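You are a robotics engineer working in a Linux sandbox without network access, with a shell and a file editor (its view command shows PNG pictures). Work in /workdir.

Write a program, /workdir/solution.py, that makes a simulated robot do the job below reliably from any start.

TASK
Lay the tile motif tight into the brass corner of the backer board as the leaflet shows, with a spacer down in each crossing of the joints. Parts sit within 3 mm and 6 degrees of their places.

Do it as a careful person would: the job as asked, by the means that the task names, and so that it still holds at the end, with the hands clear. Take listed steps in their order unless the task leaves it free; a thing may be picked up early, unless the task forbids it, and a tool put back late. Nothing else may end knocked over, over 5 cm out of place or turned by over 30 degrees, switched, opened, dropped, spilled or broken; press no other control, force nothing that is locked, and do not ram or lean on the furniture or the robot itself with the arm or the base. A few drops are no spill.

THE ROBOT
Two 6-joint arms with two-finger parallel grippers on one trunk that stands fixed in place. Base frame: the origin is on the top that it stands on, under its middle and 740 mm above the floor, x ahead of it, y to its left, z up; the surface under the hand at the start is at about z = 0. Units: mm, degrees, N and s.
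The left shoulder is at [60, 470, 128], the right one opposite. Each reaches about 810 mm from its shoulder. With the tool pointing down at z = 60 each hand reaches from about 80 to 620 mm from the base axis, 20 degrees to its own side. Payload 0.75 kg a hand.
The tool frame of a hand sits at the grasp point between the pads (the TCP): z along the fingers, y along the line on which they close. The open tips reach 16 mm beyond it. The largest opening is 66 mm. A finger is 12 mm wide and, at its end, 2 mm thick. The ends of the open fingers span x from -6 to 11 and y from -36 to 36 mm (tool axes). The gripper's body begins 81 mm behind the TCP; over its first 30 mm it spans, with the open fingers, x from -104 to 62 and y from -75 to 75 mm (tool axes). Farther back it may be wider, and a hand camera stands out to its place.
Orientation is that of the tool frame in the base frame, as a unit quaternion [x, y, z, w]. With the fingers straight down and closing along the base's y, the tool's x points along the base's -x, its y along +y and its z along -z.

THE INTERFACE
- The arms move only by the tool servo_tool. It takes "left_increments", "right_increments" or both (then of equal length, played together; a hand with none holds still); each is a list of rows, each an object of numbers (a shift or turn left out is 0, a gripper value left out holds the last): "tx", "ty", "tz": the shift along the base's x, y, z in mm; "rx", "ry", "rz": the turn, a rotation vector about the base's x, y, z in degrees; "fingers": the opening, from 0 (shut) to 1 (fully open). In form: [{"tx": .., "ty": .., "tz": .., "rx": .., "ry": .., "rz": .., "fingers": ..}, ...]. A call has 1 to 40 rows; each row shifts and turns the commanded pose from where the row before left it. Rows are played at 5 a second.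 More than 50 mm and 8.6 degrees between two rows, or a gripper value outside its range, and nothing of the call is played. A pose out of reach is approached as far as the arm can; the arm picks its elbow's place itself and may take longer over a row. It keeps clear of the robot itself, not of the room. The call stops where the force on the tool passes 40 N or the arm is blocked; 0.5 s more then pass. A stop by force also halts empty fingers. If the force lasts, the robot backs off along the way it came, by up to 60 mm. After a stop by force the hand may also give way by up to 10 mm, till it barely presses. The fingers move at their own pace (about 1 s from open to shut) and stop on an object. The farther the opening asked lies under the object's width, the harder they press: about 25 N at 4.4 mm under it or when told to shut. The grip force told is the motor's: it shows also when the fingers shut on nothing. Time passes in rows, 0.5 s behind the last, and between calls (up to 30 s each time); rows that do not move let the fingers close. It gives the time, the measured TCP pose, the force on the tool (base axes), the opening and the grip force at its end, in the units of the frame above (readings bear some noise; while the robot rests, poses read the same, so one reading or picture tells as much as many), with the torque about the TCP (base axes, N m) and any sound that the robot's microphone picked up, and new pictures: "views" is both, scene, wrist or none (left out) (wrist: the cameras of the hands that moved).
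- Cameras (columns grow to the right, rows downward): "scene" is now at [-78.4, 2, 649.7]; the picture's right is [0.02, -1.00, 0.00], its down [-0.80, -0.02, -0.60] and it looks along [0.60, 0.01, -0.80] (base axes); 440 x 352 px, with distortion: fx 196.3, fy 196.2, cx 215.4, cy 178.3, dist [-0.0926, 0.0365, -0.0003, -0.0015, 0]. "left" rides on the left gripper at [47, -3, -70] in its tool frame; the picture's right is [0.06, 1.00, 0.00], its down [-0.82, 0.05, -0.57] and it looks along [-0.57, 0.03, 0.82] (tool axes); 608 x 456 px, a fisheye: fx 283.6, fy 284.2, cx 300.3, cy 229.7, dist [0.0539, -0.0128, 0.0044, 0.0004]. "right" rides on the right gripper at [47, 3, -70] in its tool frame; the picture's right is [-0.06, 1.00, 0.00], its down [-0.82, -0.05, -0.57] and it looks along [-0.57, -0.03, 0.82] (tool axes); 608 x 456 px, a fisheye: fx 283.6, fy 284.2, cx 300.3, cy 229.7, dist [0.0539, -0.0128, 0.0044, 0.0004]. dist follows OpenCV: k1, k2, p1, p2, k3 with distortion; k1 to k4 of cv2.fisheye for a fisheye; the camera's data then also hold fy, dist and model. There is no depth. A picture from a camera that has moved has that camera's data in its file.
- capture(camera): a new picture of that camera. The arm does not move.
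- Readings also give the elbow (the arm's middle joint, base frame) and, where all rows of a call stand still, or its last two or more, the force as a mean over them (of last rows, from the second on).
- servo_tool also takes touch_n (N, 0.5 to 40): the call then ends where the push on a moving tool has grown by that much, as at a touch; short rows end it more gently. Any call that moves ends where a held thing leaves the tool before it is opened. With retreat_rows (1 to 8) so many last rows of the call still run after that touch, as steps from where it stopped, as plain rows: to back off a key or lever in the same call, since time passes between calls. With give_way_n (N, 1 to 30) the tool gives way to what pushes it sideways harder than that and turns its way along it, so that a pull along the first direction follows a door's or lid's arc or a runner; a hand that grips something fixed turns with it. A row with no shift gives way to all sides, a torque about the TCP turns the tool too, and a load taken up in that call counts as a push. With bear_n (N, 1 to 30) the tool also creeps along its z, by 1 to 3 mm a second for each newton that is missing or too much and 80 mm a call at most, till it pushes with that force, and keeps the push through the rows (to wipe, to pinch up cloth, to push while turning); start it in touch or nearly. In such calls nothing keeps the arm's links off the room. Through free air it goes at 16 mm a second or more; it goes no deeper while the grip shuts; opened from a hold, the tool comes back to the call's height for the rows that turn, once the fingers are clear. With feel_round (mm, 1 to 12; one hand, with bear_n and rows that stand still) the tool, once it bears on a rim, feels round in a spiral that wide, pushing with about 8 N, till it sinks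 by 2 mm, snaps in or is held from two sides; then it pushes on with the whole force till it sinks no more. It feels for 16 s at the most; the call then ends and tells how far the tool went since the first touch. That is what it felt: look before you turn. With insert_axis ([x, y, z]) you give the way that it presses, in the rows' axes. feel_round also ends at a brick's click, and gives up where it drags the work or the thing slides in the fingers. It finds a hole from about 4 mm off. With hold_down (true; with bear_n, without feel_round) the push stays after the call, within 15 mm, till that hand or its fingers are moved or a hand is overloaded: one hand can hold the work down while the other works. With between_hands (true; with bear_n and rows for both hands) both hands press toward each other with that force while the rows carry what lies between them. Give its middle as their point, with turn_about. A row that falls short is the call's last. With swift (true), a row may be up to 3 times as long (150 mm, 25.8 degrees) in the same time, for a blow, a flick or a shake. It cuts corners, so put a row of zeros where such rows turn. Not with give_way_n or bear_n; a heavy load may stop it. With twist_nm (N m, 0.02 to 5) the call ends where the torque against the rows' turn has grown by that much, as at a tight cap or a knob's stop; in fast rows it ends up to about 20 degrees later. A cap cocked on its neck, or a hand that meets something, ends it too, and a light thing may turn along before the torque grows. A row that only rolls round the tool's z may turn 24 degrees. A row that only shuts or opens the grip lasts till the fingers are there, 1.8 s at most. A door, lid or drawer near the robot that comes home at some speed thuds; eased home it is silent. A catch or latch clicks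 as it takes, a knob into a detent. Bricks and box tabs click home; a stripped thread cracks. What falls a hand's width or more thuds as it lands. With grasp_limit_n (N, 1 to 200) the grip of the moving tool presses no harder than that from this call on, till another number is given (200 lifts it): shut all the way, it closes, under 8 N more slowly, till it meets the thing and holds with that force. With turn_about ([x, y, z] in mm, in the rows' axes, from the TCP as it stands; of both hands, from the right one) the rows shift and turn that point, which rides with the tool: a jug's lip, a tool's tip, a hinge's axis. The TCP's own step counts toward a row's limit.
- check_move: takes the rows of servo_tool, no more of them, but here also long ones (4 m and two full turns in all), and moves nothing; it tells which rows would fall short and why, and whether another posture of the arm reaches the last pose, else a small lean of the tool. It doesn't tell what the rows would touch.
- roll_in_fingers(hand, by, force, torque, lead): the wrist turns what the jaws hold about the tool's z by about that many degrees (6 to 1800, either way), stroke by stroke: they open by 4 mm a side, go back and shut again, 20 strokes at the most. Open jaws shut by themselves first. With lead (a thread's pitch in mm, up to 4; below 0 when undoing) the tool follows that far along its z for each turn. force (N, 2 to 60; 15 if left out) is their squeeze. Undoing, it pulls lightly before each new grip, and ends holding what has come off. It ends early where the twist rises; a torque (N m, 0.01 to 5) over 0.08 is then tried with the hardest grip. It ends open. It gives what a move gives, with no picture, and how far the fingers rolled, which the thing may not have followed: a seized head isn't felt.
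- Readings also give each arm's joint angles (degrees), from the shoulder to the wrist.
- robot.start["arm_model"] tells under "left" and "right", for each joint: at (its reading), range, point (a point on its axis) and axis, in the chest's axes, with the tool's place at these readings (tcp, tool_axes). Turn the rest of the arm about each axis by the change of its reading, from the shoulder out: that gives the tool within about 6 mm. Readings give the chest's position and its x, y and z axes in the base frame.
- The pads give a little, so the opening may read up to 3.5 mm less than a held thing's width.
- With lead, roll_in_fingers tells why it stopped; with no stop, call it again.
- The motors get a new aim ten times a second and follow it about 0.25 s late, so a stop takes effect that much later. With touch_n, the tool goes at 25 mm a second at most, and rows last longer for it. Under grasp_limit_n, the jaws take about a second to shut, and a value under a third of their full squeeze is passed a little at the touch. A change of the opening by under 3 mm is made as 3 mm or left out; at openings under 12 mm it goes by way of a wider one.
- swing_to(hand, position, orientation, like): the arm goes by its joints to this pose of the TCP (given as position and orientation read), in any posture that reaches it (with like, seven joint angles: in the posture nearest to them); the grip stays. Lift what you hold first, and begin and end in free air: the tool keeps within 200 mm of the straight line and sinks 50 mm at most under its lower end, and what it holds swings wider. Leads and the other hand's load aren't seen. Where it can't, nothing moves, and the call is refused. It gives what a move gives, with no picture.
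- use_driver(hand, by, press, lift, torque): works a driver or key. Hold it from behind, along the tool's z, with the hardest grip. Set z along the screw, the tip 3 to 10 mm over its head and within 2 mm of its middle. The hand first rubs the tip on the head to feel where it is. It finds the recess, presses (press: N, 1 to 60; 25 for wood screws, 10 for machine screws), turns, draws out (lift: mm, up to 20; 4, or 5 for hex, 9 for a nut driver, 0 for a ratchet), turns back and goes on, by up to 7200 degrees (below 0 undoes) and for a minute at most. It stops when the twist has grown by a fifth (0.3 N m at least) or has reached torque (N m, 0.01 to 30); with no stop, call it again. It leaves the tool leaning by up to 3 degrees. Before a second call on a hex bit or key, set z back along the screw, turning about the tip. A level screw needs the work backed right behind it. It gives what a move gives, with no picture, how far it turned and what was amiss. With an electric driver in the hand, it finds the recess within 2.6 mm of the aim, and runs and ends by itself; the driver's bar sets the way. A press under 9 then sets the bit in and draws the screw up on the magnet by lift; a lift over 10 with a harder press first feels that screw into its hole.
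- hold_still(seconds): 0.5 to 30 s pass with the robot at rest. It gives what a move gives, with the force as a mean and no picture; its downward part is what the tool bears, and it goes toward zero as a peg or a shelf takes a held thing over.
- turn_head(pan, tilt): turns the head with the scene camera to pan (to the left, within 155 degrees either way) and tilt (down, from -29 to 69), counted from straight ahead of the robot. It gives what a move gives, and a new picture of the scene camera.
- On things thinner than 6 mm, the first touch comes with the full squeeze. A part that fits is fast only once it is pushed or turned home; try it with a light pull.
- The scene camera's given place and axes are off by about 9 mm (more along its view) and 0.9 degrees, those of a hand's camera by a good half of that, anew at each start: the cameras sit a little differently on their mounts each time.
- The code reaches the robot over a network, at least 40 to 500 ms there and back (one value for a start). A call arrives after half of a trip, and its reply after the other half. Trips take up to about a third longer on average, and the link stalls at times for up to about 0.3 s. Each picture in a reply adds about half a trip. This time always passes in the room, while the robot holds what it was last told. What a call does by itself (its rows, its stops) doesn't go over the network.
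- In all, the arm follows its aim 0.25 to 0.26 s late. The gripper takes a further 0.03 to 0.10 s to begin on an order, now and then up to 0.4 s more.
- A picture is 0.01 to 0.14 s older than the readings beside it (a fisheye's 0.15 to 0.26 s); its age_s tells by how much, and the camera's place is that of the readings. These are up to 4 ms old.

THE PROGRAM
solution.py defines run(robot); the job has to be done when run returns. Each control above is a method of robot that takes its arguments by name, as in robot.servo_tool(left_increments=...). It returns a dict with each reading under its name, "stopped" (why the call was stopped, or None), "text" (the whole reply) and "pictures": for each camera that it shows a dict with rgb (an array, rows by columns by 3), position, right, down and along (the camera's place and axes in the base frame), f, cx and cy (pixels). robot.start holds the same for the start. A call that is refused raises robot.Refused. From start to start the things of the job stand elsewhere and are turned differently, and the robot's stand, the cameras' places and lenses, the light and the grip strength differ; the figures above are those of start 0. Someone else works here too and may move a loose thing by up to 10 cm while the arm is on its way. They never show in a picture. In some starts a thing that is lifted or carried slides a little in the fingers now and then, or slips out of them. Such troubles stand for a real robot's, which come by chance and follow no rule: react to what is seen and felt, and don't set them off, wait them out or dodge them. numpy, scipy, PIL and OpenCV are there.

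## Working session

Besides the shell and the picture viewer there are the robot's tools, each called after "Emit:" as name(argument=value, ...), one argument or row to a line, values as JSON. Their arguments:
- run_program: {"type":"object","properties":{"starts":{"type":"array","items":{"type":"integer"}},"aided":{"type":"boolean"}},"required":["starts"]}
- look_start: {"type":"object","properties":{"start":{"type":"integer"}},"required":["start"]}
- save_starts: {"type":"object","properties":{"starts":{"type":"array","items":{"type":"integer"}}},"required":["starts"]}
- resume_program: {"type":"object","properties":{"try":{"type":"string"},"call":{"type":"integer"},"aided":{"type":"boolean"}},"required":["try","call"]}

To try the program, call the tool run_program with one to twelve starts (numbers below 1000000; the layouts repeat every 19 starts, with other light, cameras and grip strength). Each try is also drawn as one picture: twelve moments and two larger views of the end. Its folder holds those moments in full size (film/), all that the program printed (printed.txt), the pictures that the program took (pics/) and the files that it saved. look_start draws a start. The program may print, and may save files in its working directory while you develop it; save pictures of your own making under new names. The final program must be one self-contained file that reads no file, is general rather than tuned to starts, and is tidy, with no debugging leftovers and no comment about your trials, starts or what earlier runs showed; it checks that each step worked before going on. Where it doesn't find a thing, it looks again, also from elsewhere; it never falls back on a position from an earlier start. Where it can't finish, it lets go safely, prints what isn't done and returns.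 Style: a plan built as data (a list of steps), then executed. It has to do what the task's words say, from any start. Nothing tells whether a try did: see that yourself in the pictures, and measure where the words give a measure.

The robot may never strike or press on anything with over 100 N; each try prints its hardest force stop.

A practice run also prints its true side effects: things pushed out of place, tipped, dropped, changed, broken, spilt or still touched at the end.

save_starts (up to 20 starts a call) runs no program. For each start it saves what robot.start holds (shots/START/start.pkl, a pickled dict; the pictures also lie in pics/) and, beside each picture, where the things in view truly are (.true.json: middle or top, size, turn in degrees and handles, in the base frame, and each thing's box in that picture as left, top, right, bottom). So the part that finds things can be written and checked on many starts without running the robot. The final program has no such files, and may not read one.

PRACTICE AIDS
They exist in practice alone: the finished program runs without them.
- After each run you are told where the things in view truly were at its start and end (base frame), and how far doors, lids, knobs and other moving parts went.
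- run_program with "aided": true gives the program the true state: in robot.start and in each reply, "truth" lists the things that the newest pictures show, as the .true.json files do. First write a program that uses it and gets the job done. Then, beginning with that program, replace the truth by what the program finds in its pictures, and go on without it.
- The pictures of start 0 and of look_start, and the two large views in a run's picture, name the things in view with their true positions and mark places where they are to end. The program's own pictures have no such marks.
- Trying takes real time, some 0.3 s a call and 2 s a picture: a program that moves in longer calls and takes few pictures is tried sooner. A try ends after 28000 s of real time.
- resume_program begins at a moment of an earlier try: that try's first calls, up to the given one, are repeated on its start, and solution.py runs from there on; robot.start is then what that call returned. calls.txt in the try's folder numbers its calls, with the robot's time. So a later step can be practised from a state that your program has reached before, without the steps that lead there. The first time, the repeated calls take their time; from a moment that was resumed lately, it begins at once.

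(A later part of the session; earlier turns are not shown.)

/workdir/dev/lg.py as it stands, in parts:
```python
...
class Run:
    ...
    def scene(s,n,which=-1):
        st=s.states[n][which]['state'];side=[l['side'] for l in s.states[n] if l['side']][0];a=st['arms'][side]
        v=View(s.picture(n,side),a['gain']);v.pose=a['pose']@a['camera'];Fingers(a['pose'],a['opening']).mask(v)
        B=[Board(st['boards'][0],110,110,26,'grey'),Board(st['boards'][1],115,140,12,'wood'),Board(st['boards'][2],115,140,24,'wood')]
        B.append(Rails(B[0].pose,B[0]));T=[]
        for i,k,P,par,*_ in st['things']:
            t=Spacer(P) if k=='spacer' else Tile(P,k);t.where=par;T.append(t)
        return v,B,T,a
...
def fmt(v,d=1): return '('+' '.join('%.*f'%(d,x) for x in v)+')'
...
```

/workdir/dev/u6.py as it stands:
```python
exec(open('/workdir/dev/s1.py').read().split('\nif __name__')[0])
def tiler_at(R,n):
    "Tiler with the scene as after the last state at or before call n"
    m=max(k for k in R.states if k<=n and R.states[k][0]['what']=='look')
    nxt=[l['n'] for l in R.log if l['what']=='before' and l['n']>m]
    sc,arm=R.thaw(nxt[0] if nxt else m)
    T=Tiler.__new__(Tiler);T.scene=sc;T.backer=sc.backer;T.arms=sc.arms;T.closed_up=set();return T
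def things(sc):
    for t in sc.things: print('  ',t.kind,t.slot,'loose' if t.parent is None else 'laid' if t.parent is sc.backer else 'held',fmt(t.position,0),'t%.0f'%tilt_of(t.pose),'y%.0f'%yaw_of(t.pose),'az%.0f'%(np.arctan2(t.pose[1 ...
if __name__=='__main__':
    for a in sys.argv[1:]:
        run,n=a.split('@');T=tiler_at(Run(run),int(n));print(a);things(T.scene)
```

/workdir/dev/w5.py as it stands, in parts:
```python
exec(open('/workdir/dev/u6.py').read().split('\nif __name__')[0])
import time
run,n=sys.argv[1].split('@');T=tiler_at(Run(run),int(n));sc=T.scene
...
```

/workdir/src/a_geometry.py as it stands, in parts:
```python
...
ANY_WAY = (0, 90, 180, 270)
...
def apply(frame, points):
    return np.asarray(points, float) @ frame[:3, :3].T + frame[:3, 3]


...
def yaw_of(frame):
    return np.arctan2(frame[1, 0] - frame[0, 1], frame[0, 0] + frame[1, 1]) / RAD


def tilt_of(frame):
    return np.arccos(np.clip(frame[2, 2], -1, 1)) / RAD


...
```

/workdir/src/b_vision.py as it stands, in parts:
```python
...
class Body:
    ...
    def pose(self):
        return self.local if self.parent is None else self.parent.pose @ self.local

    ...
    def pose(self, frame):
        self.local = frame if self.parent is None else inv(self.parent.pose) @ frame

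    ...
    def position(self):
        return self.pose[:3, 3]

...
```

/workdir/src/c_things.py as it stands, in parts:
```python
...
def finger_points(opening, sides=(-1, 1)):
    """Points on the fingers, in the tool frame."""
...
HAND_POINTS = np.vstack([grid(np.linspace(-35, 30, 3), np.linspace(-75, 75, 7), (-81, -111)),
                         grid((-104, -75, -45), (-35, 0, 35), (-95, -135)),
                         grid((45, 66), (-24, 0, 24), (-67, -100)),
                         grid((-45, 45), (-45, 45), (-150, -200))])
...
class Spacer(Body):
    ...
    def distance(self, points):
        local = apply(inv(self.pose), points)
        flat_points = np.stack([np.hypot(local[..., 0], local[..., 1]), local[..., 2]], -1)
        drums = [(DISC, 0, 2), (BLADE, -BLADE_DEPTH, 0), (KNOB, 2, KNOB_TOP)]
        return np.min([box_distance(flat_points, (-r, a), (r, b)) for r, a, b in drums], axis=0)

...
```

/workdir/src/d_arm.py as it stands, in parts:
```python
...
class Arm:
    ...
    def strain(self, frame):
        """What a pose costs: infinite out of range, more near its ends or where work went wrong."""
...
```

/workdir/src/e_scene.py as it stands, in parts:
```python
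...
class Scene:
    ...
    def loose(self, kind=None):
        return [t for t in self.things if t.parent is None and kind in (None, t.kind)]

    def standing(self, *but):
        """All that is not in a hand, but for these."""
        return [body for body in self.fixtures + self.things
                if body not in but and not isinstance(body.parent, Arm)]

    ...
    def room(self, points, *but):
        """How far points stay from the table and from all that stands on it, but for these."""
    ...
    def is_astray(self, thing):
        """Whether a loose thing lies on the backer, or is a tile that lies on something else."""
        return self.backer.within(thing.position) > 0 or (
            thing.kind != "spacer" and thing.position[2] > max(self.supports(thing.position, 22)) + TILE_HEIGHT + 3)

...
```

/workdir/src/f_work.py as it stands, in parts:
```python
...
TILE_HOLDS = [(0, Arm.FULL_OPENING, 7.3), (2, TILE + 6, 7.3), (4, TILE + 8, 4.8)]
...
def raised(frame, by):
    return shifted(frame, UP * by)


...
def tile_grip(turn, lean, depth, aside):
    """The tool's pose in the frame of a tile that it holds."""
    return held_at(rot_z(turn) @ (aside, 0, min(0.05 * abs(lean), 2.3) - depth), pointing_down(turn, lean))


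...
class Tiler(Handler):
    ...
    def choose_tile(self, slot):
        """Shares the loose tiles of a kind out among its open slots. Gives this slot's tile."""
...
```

```bash
cd /workdir; cat dev/w5.py; cat > dev/y8.py <<'E'
# why is there no grip?  run@n x,y
exec(open('/workdir/dev/u6.py').read().split('\nif __name__')[0])
run,n=sys.argv[1].split('@');w=tiler_at(Run(run),int(n));sc=w.scene;c=np.array(eval(sys.argv[2]),float)
tile=min(sc.loose(),key=lambda t:np.linalg.norm(t.position[:2]-c));print(fmt(tile.position),tilt_of(tile.pose),[(fmt(b.position,0),round(yaw_of(b.pose))) for b in sc.boards],'clutter',sc.clutter.depth(tile.position))
rows=[]
for arm,way,lean,aside in itertools.product(w.arms,ANY_WAY,range(-138,139,6),(0,12,-12,17,-17)):
    for extra,opening,depth in TILE_HOLDS:
        f=tile.pose@tile_grip(way,lean,depth,aside)
        if f[2,2]>-.5: continue
        st=arm.strain(f)+arm.strain(raised(f,40))
        if not np.isfinite(st): continue
        body=sc.room(apply(f,HAND_POINTS));P=np.vstack([apply(raised(f,z),finger_points(opening)) for z in(0,10)]);tips=sc.room(P,tile)
        who=min([(P[:,2].min(),'table'),(sc.clutter.distance(P).min(),'clutter')]+[(b.distance(P).min(),getattr(b,'kind',None) or 'board%d'%sc.fixtures.index(b)) for b in sc.standing(tile)])[1]
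        rows.append((min(tips-.5,body-8),arm.side,way,lean,aside,opening,depth,round(st,1),round(body,1),round(tips,1),who))
rows.sort(reverse=True)
for r in rows[:int(sys.argv[3]) if len(sys.argv)>3 else 12]: print(r[1:])
E
python3 dev/y8.py 015:58@115 228,-95; python3 dev/y8.py 015:58@115 483,70;  python3 dev/y8.py 015:62@115 504,-312
```

```text
exec(open('/workdir/dev/u6.py').read().split('\nif __name__')[0])
import time
run,n=sys.argv[1].split('@');T=tiler_at(Run(run),int(n));sc=T.scene
for t in [t for t in sc.loose() if t.kind==sys.argv[2]]:
  print(fmt(t.position),tilt_of(t.pose));t0=time.time()
  G=T.tile_grips(t);print(time.time()-t0)
  for c,arm,g,o in sorted(G,key=lambda x:x[0])[:6]:
    f=t.pose@g;q=arm.joints_for(f);print('%.1f'%c,arm.side,fmt(apply(g,TIP)),'lean %.0f'%(180-tilt_of(g)),o,'base %.0f'%arm.linkage.base_room(q),'tips %.1f'%sc.room(np.vstack([apply(raised(f,z),finger_points(o)) for z in(0,10)]),t))
(228.2 -95.5 21.2) 38.71731113672576 [('(354 -24 -0)', -89), ('(347 242 0)', 92), ('(327 -285 0)', 84)] clutter -280.10009765625
('right', 180, 12, 0, 58.0, 4.8, np.float64(0.5), np.float64(22.2), np.float64(11.2), 'board0')
('left', 180, 12, 0, 58.0, 4.8, np.float64(1.2), np.float64(22.2), np.float64(11.2), 'board0')
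('right', 180, -42, -12, 58.0, 4.8, np.float64(1.9), np.float64(71.7), np.float64(11.0), 'table')
('right', 0, 42, 12, 58.0, 4.8, np.float64(0.0), np.float64(58.7), np.float64(11.0), 'table')
('right', 180, -36, -12, 58.0, 4.8, np.float64(2.3), np.float64(73.9), np.float64(10.8), 'table')
('right', 0, 36, 12, 58.0, 4.8, np.float64(0.0), np.float64(60.6), np.float64(10.8), 'table')
('right', 0, 48, 12, 58.0, 4.8, np.float64(0.0), np.float64(57.2), np.float64(10.7), 'table')
('right', 180, 6, 0, 58.0, 4.8, np.float64(0.4), np.float64(32.8), np.float64(10.6), 'board0')
('right', 0, -6, 0, 58.0, 4.8, np.float64(0.4), np.float64(20.8), np.float64(10.6), 'board0')
('left', 180, 6, 0, 58.0, 4.8, np.float64(1.0), np.float64(32.8), np.float64(10.6), 'board0')
('left', 0, -6, 0, 58.0, 4.8, np.float64(1.0), np.float64(20.8), np.float64(10.6), 'board0')
('right', 180, -48, -12, 58.0, 4.8, np.float64(0.7), np.float64(68.8), np.float64(10.2), 'board0')
(483.0 69.6 25.5) 35.481963068324845 [('(354 -24 -0)', -89), ('(347 242 0)', 92), ('(327 -285 0)', 84)] clutter -33.424999713897705
('left', 180, 60, 0, 58.0, 4.8, np.float64(0.5), np.float64(36.5), np.float64(8.7), 'clutter')
('left', 180, 54, 0, 66.0, 7.3, np.float64(1.5), np.float64(24.5), np.float64(8.7), 'clutter')
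('left', 180, 54, 0, 58.0, 4.8, np.float64(1.6), np.float64(26.5), np.float64(8.7), 'clutter')
('left', 180, 54, 0, 56.0, 7.3, np.float64(1.5), np.float64(24.5), np.float64(8.7), 'clutter')
('left', 0, -54, 0, 58.0, 4.8, np.float64(0.1), np.float64(21.8), np.float64(8.7), 'clutter')
('left', 180, 66, 0, 58.0, 4.8, np.float64(0.2), np.float64(26.7), np.float64(7.9), 'board0')
('left', 0, -60, 0, 58.0, 4.8, np.float64(0.1), np.float64(29.6), np.float64(7.6), 'board0')
('left', 180, 60, 0, 56.0, 7.3, np.float64(0.5), np.float64(34.5), np.float64(7.3), 'board0')
('left', 180, 60, 0, 66.0, 7.3, np.float64(0.5), np.float64(34.5), np.float64(7.3), 'board0')
('left', 0, -54, 0, 56.0, 7.3, np.float64(0.1), np.float64(19.7), np.float64(7.1), 'board0')
('left', 0, -54, 0, 66.0, 7.3, np.float64(0.1), np.float64(19.7), np.float64(7.1), 'board0')
('left', 0, -48, 12, 58.0, 4.8, np.float64(0.2), np.float64(16.0), np.float64(6.4), 'board0')
(504.1 -312.0 -0.7) 178.32097743389022 [('(323 -5 -0)', -87), ('(350 246 0)', 90), ('(294 -288 0)', 101)] clutter -129.73249435424805
('right', 270, -138, 17, 56.0, 7.3, np.float64(0.3), np.float64(25.6), np.float64(0.5), 'table')
('right', 90, 138, -17, 56.0, 7.3, np.float64(0.3), np.float64(16.7), np.float64(0.5), 'table')
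('right', 270, -138, 12, 56.0, 7.3, np.float64(0.3), np.float64(25.6), np.float64(0.5), 'table')
('right', 90, 138, -12, 56.0, 7.3, np.float64(0.3), np.float64(16.6), np.float64(0.5), 'table')
('right', 270, -138, 17, 66.0, 7.3, np.float64(0.3), np.float64(25.6), np.float64(0.4), 'table')
('right', 90, 138, -17, 66.0, 7.3, np.float64(0.3), np.float64(16.7), np.float64(0.4), 'table')
('right', 270, -138, 12, 66.0, 7.3, np.float64(0.3), np.float64(25.6), np.float64(0.3), 'table')
('right', 90, 138, -12, 66.0, 7.3, np.float64(0.3), np.float64(16.6), np.float64(0.3), 'table')
('right', 270, -138, 0, 56.0, 7.3, np.float64(0.3), np.float64(25.4), np.float64(0.3), 'table')
('right', 90, 138, 0, 56.0, 7.3, np.float64(0.3), np.float64(16.4), np.float64(0.3), 'table')
('right', 270, -132, 17, 56.0, 7.3, np.float64(0.4), np.float64(14.9), np.float64(0.2), 'table')
('right', 270, -138, 0, 66.0, 7.3, np.float64(0.3), np.float64(25.4), np.float64(0.2), 'table')
```

```bash
cd /workdir; python3 dev/w5.py 015:58@115 corner; python3 dev/lg.py tr 015:58 112 128 | cut -c1-160; python3 - <<'E'
exec(open('/workdir/dev/u6.py').read().split('\nif __name__')[0])
w=tiler_at(Run('015:58'),114);t=w.choose_tile((0,2));print(t.position,[(fmt(t.position),w.scene.is_astray(t)) for t in w.scene.loose('corner')])
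E
```

```text
(228.2 -95.5 21.2) 38.71731113672576
0.16881942749023438
0.3 right (0.0 0.0 -6.7) lean 12 66.0 base 208 tips 8.3
0.3 right (0.0 0.0 -6.7) lean 12 66.0 base 206 tips 8.3
0.3 right (0.0 0.0 -7.3) lean 0 66.0 base 199 tips 8.4
0.3 right (0.0 0.0 -7.3) lean 0 66.0 base 201 tips 8.4
0.5 right (0.0 0.0 -6.1) lean 24 66.0 base 217 tips 8.3
1.0 right (0.0 0.0 -6.7) lean 12 66.0 base 194 tips 9.6
(202.6 195.9 19.7) 22.70513553438275
0.10806059837341309
0.2 left (0.0 0.0 -6.7) lean 12 66.0 base 146 tips 4.8
0.2 left (0.0 0.0 -6.7) lean 12 66.0 base 128 tips 4.8
0.2 left (0.0 0.0 -7.3) lean 0 66.0 base 138 tips 3.3
0.2 left (0.0 0.0 -7.3) lean 0 66.0 base 109 tips 3.3
0.5 left (0.0 0.0 -6.1) lean 24 66.0 base 142 tips 6.0
0.5 left (0.0 0.0 -6.1) lean 24 66.0 base 151 tips 6.0
(483.0 69.6 25.5) 35.481963068324845
0.21287298202514648
112 l cruise r12 o65.8 g0 F(2 -5 1) tip(-316.7 -136.1 165.2) B58/67 co/l(-222.7 -144.4 19.7) y-19.0 t22.7 75/77
113 l cruise r8 o65.8 g0 F(-3 2 -0) tip(-323.6 -18.5 164.4) B146/160 te/l(-391.6 47.4 22.1) y-20.2 t17.7 48/48
114 l cruise r7 o65.8 g0 F(-6 3 -4) tip(-321.2 89.6 164.5) B61/61 te/l(-391.6 49.9 21.9) y-19.7 t16.2 58/58
115 l cruise r12 o65.8 g0 F(2 -1 2) tip(-93.5 108.3 65.0) B54/67 co/l(-90.5 131.7 25.5) y1.1 t35.5 24/76
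   !! no hand can take a corner tile
116 l cruise r17 o65.8 g0 F(4 -1 1) 
117 r cruise r15 o65.8 g0 F(-6 -8 -4) tip(31.5 -23.0 163.9) B233/236 te/b(0.5 53.1 36.0) y0.4 t0.0 50/55
118 r cruise r12 o65.8 g0 F(3 4 1) tip(262.3 -152.9 163.8) B22/49 bl/l(172.5 -91.9 33.6) y-8.4 t0.2 48/56
119 r cruise r8 o65.8 g0 F(-5 -2 -1) tip(277.1 -33.1 162.8) B34/34 sp/l(313.1 -10.7 33.1) y-3.4 t44.4 25/25 m0.94
120 r cruise r8 o65.8 g0 F(-7 -3 -3) tip(278.4 76.9 164.2) B69/69 sp/l(227.3 82.8 31.0) y-3.3 t0.2 23/23 m0.93
121 r cruise r11 o65.8 g0 F(3 0 0) 
122 l cruise r16 o65.8 g0 F(-5 10 -4) tip(-60.0 -23.1 162.8) B189/193 co/b(-53.2 53.1 36.0) y0.2 t0.0 63/70
123 l cruise r12 o65.8 g0 F(3 -4 2) tip(-315.0 -138.4 167.2) B53/65 co/l(-222.7 -144.8 19.6) y-19.2 t21.4 73/75
124 l cruise r8 o65.8 g0 F(-5 2 -2) tip(-324.1 -20.4 164.1) B148/160 te/l(-391.7 49.0 20.8) y-18.9 t16.0 45/47
125 l cruise r8 o65.8 g0 F(-6 3 -2) tip(-319.7 92.5 161.5) B56/56 te/l(-391.8 50.1 21.3) y-19.4 t15.7 60/60
126 l cruise r11 o65.8 g0 F(4 -2 2) 
127 r cruise r15 o65.8 g0 F(-2 -5 0) tip(60.8 -137.9 70.4) B97/129 bl/l(172.6 -92.1 33.6) y-8.4 t0.2 48/56
   !! a corner part is not where it was
128 r cruise r9 o65.8 g0 F(-6 -8 -4) tip(31.2 -23.7 162.7) B226/237 te/b(0.3 53.4 36.0) y0.1 t0.0 53/55
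[ 470.03   65.99   16.11] [('(228.2 -95.5 21.2)', np.False_), ('(470.0 66.0 16.1)', np.False_), ('(202.6 195.9 19.7)', np.False_)]
```

```bash
cd /workdir; ls; wc -l src/*.py
```

```text
dev
old
pics
runs
shots
solution.py
src
start0
view
   131 src/a_geometry.py
   425 src/b_vision.py
   275 src/c_things.py
   307 src/d_arm.py
   439 src/e_scene.py
   700 src/f_work.py
    37 src/g_plan.py
  2314 total
```

```bash
cd /workdir; cat src/a_*.py src/c_*.py
```

```text
"""Lays a 3 x 3 tile motif into the brass corner of a backer board and sets its four spacers.

Everything is found by fitting the known shapes of the parts to camera pictures. The same fits
calibrate the arms, whose readings are a few degrees off. Units: mm and degrees, base frame.
"""
import contextlib
import itertools

import cv2
import numpy as np
from scipy.linalg import block_diag
from scipy.ndimage import binary_fill_holes
from scipy.optimize import linear_sum_assignment
from scipy.spatial.transform import Rotation

# ---------------------------------------------------------------------------------- geometry

UP = np.array([0.0, 0.0, 1.0])
RAD = np.pi / 180
ANY_WAY = (0, 90, 180, 270)


def unit(v):
    v = np.asarray(v, float)
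    return v / (np.linalg.norm(v, axis=-1, keepdims=True) + 1e-12)


def wrap(angle, period=360.0):
    return (angle + period / 2) % period - period / 2


def rot_x(a):
    c, s = np.cos(a * RAD), np.sin(a * RAD)
    return np.array([[1.0, 0, 0], [0, c, -s], [0, s, c]])


def rot_y(a):
    c, s = np.cos(a * RAD), np.sin(a * RAD)
    return np.array([[c, 0, s], [0, 1.0, 0], [-s, 0, c]])


def rot_z(a):
    c, s = np.cos(a * RAD), np.sin(a * RAD)
    return np.array([[c, -s, 0], [s, c, 0], [0, 0, 1.0]])


def rot_of(vector):
    return cv2.Rodrigues(np.asarray(vector, float) * RAD)[0]


def vector_of(rot):
    return Rotation.from_matrix(rot).as_rotvec() / RAD


def pose(position=(0, 0, 0), rot=None):
    out = np.eye(4)
    out[:3, 3] = position
    if rot is not None:
        out[:3, :3] = rot
    return out


def inv(frame):
    return pose(-frame[:3, :3].T @ frame[:3, 3], frame[:3, :3].T)


def apply(frame, points):
    return np.asarray(points, float) @ frame[:3, :3].T + frame[:3, 3]


def shifted(frame, by):
    return pose(frame[:3, 3] + by, frame[:3, :3])


def from_twist(twist):
    return pose(twist[:3], rot_of(twist[3:]))


def to_twist(frame):
    return np.r_[frame[:3, 3], vector_of(frame[:3, :3])]


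def step_between(a, b):
    """The shift and the turn, both in base axes, that take pose a to pose b."""
    return np.r_[b[:3, 3] - a[:3, 3], vector_of(b[:3, :3] @ a[:3, :3].T)]


def stepped(frame, step):
    return pose(frame[:3, 3] + step[:3], rot_of(step[3:]) @ frame[:3, :3])


def yaw_of(frame):
    return np.arctan2(frame[1, 0] - frame[0, 1], frame[0, 0] + frame[1, 1]) / RAD


def tilt_of(frame):
    return np.arccos(np.clip(frame[2, 2], -1, 1)) / RAD


def flat(x, y, z, yaw):
    return pose((x, y, z), rot_z(yaw))


def pointing_down(yaw, lean=0.0):
    """Tool axes: the hand camera faces along yaw, and the fingers lean that way by lean."""
    return rot_z(yaw) @ rot_y(180 - lean)


def grid(*axes):
    return np.stack(np.meshgrid(*axes, indexing="ij"), -1).reshape(-1, len(axes))


def variance(*sigmas):
    return np.diag(np.square(np.hstack(sigmas), dtype=float))


def box_distance(points, low, high):
    """Signed distance of points from an axis-aligned box."""
    d = np.maximum(np.asarray(low) - points, points - np.asarray(high))
    return np.linalg.norm(np.maximum(d, 0), axis=-1) + np.minimum(d.max(-1), 0)


def box_hides(eye, points, low, high):
    """Whether an axis-aligned box lies between the eye and each of the points."""
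    ray = points - eye
    ray = np.where(np.abs(ray) < 1e-9, 1e-9, ray)
    a, b = (np.asarray(low) - eye) / ray, (np.asarray(high) - eye) / ray
    near, far = np.minimum(a, b).max(-1), np.maximum(a, b).min(-1)
    return (near < far) & (far > 0) & (near < 1 - 0.5 / np.linalg.norm(ray, axis=-1))


# ---------------------------------------------------------------------------------- the things

PARTS = {"corner": 4, "teal": 2, "blue": 2, "yellow": 1, "spacer": 4}
TIP = np.array([3.6, 0.0, 16.3])
TILE, TILE_HEIGHT, PITCH = 50.0, 10.0, 53.0
BACKER_TOP, RAIL_TOP, RAIL = 26.0, 36.0, 78.5
DISC, KNOB, KNOB_TOP, BLADE, BLADE_DEPTH = 13.0, 6.0, 17.0, 8.0, 7.0


def finger_section(height):
    """The x span of a finger, and its y span outward from the jaw, at a height above its tip."""
    return ((TIP[0] - 5 - 0.358 * height, TIP[0] + 5 + 0.205 * height),
            (0.098 * height - 0.07, 1.43 + 0.42 * height))


def finger_corner(opening, side, height, i, j):
    xs, ys = finger_section(height)
    return (xs[i], side * (opening / 2 + ys[j]), TIP[2] - height)


def finger_points(opening, sides=(-1, 1)):
    """Points on the fingers, in the tool frame."""
    points = []
    for height in (0, 3, 6, 9, 12, 16, 20, 25, 30, 36, 44, 52, 62, 74, 86):
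        (x0, x1), ys = finger_section(height)
        points += [(x, side * (opening / 2 + y), TIP[2] - height)
                   for x in np.linspace(x0, x1, 4) for y in ys for side in sides]
    return np.array(points)


# The slide rail, the motor's housing, the camera and the wrist, in the tool frame.
HAND_POINTS = np.vstack([grid(np.linspace(-35, 30, 3), np.linspace(-75, 75, 7), (-81, -111)),
                         grid((-104, -75, -45), (-35, 0, 35), (-95, -135)),
                         grid((45, 66), (-24, 0, 24), (-67, -100)),
                         grid((-45, 45), (-45, 45), (-150, -200))])
WHOLE_HAND = np.vstack([HAND_POINTS, finger_points(66)[::7]])


class Fingers(Body):
    """Both fingers of a hand, in the tool frame."""

    def __init__(self, frame, opening):
        super().__init__(frame)
        self.opening = opening

    def lines(self, eye):
        lines = []
        for side in (-1, 1):
            for a, b, within, name in (((0, 0, 0), (55, 0, 0), (1, 0, 0), "far"),
                                       ((0, 0, 0), (0, 1, 0), (0, 0, -1), "end"),
                                       ((0, 1, 1), (32, 1, 1), (0, -side, 0), "near")):
                lines.append((finger_corner(self.opening, side, *a),
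                              finger_corner(self.opening, side, *b), within, "dark", f"{name}{side}"))
        return lines

    def mask(self, view):
        heights = (0, 10, 20, 30, 40, 50, 60, 72, 85)
        for side in (-1, 1):
            for span in zip(heights, heights[1:]):
                points = [finger_corner(self.opening, side, height, i, j)
                          for height in span for i in (0, 1) for j in (0, 1)]
                if span[0] >= 40:
                    points += [(x, y + side * 40, z) for x, y, z in points]
                view.hide(apply(self.pose, points))


class Board(Body):
    """A board, with its frame on the table under its middle."""

    def __init__(self, frame, half_x, half_y, height, colour):
        super().__init__(frame)
        self.corners, self.height, self.colour = rectangle(half_x, half_y), height, colour
        self.boxes = [((-half_x, -half_y, 0), (half_x, half_y, height))]
        self.vertices = grid(*zip(*self.boxes[0]))

    def lines(self, eye):
        return outline(eye, self.corners, self.height, self.height, self.colour)

    def within(self, points):
        """How far points lie inside its outline, seen from above."""
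        return -box_distance(apply(inv(self.pose), points)[..., :2], *self.corners[::2])


class Rails(Body):
    """The brass corner, at -x, +y of the backer board on which it rides."""

    OUTER = RAIL + 12
    boxes = [((-OUTER, RAIL, BACKER_TOP), (100, OUTER, RAIL_TOP)),
             ((-OUTER, -100, BACKER_TOP), (-RAIL, OUTER, RAIL_TOP))]

    def lines(self, eye):
        inner, outer = RAIL + 0.15, self.OUTER - 0.15
        corners = [(-outer, -99.7), (-inner, -99.7), (-inner, inner), (99.7, inner), (99.7, outer),
                   (-outer, outer)]
        return outline(eye, corners, RAIL_TOP + 0.1, BACKER_TOP, "yellow", grazing=0.4)

    def mask(self, view, margin):
        for low, high in self.boxes:
            along = np.subtract(high, low) * (np.subtract(high, low) > 50) / 8
            for i in range(8):
                view.hide(apply(self.pose, grid(*zip(low + i * along, high - (7 - i) * along))), margin)


class Tile(Body):
    """A tile, with its frame at the middle of its face. A corner tile is white at -x, +y."""

    fringe = 1.5
    boxes = [((-25, -25, -TILE_HEIGHT), (25, 25, 0))]
    vertices = grid((-25, 25), (-25, 25), (-TILE_HEIGHT, 0))
    hull = grid(np.linspace(-25, 25, 5), np.linspace(-25, 25, 5), (-TILE_HEIGHT, 0))
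    core = grid(np.linspace(-22, 22, 5), np.linspace(-22, 22, 5), [-TILE_HEIGHT / 2])

    def __init__(self, frame, kind):
        super().__init__(frame)
        self.kind, self.slot = kind, None

    @property
    def steep(self):
        return tilt_of(self.pose) > 36

    def lines(self, eye):
        slope = unit(eye)[2]
        return self.glaze_lines(eye) * int(slope > 0.08) + self.clay_lines(eye) * int(slope < 0.2 or self.steep)

    def glaze_lines(self, eye):
        colours = ["blue", "blue", "white", "white"] if self.kind == "corner" else self.kind
        lines = outline(eye, rectangle(25, 25), 0, -self.fringe / 2, colours)
        if self.kind == "corner":
            lines.append(((-22, -22, 0), (22, 22, 0), unit([1, -1, 0]), "blue", "split"))
        return lines

    def clay_lines(self, eye):
        """The outline of its bare sides and back."""
        bounds = np.array([(-25, -25, -TILE_HEIGHT), (25, 25, -self.fringe)])
        shown, lines = np.array([eye < bounds[0], (eye > bounds[1]) * (1, 1, 0)], bool), []
        for face, beside in itertools.product(np.ndindex(2, 3), repeat=2):
            if face[1] != beside[1] and shown[face] and not shown[beside]:
                ends = bounds.copy()
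                ends[:, [face[1], beside[1]]] = bounds[face], bounds[beside]
                lines.append((*ends, np.eye(3)[beside[1]] * (1 - 2 * beside[0]), "clay", f"{face} {beside}"))
        return lines

    def play(self, view, points, found, normal):
        """The glaze runs a little way down the sides, and it may glint along the face's rim."""
        scale = view.scale_at(self.position)
        side, face = view.project(apply(self.pose, [points, points * (1, 1, 0)]))
        across = np.array([-3, 2, 3 + 1.3 * scale])[:, None, None] * normal
        inner, rim, beyond = view.sample(view.rgb, found + across).min(-1)
        glints = rim > 1.3 * np.maximum(inner, beyond) + 10
        play = np.abs(((side - face) * normal).sum(1)) + 1.2 * scale * glints
        return np.where(points[:, 2] > -self.fringe / 1.5, play, 0.3 * scale)

    def face_fit(self, view):
        """How much of its face, as far as that shows, has its colour."""
        points = grid(*[np.linspace(-21, 21, 7)] * 2, [0])
        if self.kind == "corner":
            points = points[points[:, 0] > points[:, 1]]
        pixels = view.project(apply(self.pose, points))
        colour = view.colour("blue" if self.kind == "corner" else self.kind)
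        return view.sample(colour, pixels)[view.shows(pixels)].sum() / (view.shows(pixels).sum() + 1e-6)

    def mask(self, view, margin=2):
        view.hide(apply(self.pose, self.hull), margin)

    def left_at(self, frame):
        """Its like, as it comes to rest when it is let go of at a pose."""
        if tilt_of(frame) < 75:
            frame = flat(*frame[:2, 3], apply(frame, self.vertices)[:, 2].min() + TILE_HEIGHT, yaw_of(frame))
        return Tile(frame, self.kind)

    def rate(self, view, blockers=()):
        """How well it explains a view to which it has just been fitted, from 0 to 1."""
        return self.share


def ring(radius, z, count=24):
    angles = np.arange(count) * 2 * np.pi / count
    return np.c_[radius * np.cos(angles), radius * np.sin(angles), np.full(count, z)]


class Spacer(Body):
    """A spacer, with its frame under the middle of its disc and its knob along z."""

    kind, slot = "spacer", None
    blade = np.vstack([grid((-BLADE, BLADE), (-1.2, 1.2), (0, 1.6 - BLADE_DEPTH)),
                       grid((-BLADE, BLADE), (-0.2, 0.2), [-BLADE_DEPTH])])
    parts = {"disc": np.vstack([ring(DISC, 0, 32), ring(DISC, 2, 32)]),
             "knob": np.vstack([ring(KNOB, 2), ring(KNOB, KNOB_TOP - 1), ring(KNOB - 1, KNOB_TOP)]),
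             "blade x": blade, "blade y": blade[:, [1, 0, 2]]}
    vertices = hull = np.vstack(list(parts.values()))

    def samples(self, view):
        frame, found = self.pose, []
        pixels = {name: view.project(apply(frame, part)).astype(np.float32)
                  for name, part in self.parts.items()}
        order = {name: cv2.convexHull(uv, returnPoints=False).ravel() for name, uv in pixels.items()}
        rims = {name: pixels[name][order[name]] for name in pixels}
        normals = {name: unit(np.roll(rim, -1, 0) - rim)[:, ::-1] * (1, -1)
                   for name, rim in rims.items()}
        for name, rim in rims.items():
            sides = np.linalg.norm(np.roll(rim, -1, 0) - rim, axis=1) + 1e-6
            ends = np.cumsum(sides)
            count = int(np.clip(ends[-1] / (1.5 if "blade" in name else 2.5), 8, 90))
            at = (np.arange(count) + 0.5) * ends[-1] / count
            side = np.searchsorted(ends, at)
            along = (1 - (ends[side] - at) / sides[side])[:, None]
            corners = self.parts[name][order[name]]
            points = corners[side] + along * (np.roll(corners, -1, 0) - corners)[side]
            uv = view.project(apply(frame, points))
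            keep = np.ones(count, bool)
            for other in set(rims) - {name}:
                for probe in (uv, uv + 2.5 * normals[name][side]):
                    keep &= ((probe[:, None] - rims[other]) * normals[other]).sum(2).max(1) > 0.5
            quarter = (np.arctan2(*normals[name][side].T) // (np.pi / 2)).astype(int)
            found.append((points[keep], uv[keep], normals[name][side][keep],
                          np.full(count, "orange")[keep],
                          np.array([f"{name} {k}" for k in quarter])[keep]))
        return [np.concatenate(values) for values in zip(*found)]

    def distance(self, points):
        local = apply(inv(self.pose), points)
        flat_points = np.stack([np.hypot(local[..., 0], local[..., 1]), local[..., 2]], -1)
        drums = [(DISC, 0, 2), (BLADE, -BLADE_DEPTH, 0), (KNOB, 2, KNOB_TOP)]
        return np.min([box_distance(flat_points, (-r, a), (r, b)) for r, a, b in drums], axis=0)

    def hides(self, eye, points):
        middle = apply(self.pose, (0, 0, 4))
        rays = unit(points - eye)
        reach = rays @ (middle - eye)
        near = np.linalg.norm(eye + rays * reach[:, None] - middle, axis=1) < DISC + 3
        return near & (reach < np.linalg.norm(points - eye, axis=1) + DISC)

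    def mask(self, view, margin=2):
        for part in self.parts.values():
            view.hide(apply(self.pose, part), margin)

    def left_at(self, frame):
        """Its like, as it comes to rest when it is let go of at a pose."""
        tilt = 0 if tilt_of(frame) < 15 else 54.5 if tilt_of(frame) < 68 else 116
        rot = rot_z(np.arctan2(frame[1, 2], frame[0, 2]) / RAD) @ rot_y(tilt)
        return Spacer(resting(self.vertices, rot, *frame[:2, 3], apply(frame, self.vertices)[:, 2].min()))

    def rate(self, view, blockers=()):
        """How well its silhouette and its edges suit the orange round it, from 0 to 1."""
        middle = view.project(apply(self.pose, (0, 0, 4)))
        half = int(24 * view.scale_at(self.position))
        corner = middle.round() - half
        pixels = corner + grid(np.arange(2 * half), np.arange(2 * half))[:, ::-1]
        drawn = np.zeros((2 * half, 2 * half), np.uint8)
        for part in self.parts.values():
            points = apply(self.pose, part)
            for other in blockers:
                if other is not self and other.distance(self.position) < 40:
                    points = points[~other.hides(view.eye, points + UP)]
            if len(points) > 2:
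                uv = cv2.convexHull((view.project(points) - corner).astype(np.float32))
                cv2.fillConvexPoly(drawn, (uv * 16).astype(np.int32), 255, shift=4)
        rows = pixels.reshape(2 * half, 2 * half, 2)
        shown = view.shows(rows) & (view.sample(view.glare, rows) < 0.5)
        orange = view.sample(view.colour("orange"), rows)
        both = np.minimum(drawn / 255, orange)[shown].sum()
        return 0.75 * both / (np.maximum(drawn / 255, orange)[shown].sum() + 1) + 0.25 * self.share


# A spacer stands on its cross or its knob, or lies on its rim and one blade, two blades or its knob.
SPACER_RESTS = ([rot_z(a) @ rot_y(tilt) for tilt in (0, 180) for a in range(0, 90, 18)]
                + [rot_z(a) @ rot_y(tilt) @ rot_z(spin) for a in range(0, 360, 15)
                   for tilt, spin in ((44.4, 45), (54.5, 0), (116, 0), (116, 30), (116, 60))])


def resting(vertices, rot, x, y, height):
    """The pose in which a thing that is turned by rot touches a level top."""
    return pose((x, y, height - (vertices @ rot[2]).min()), rot)
```

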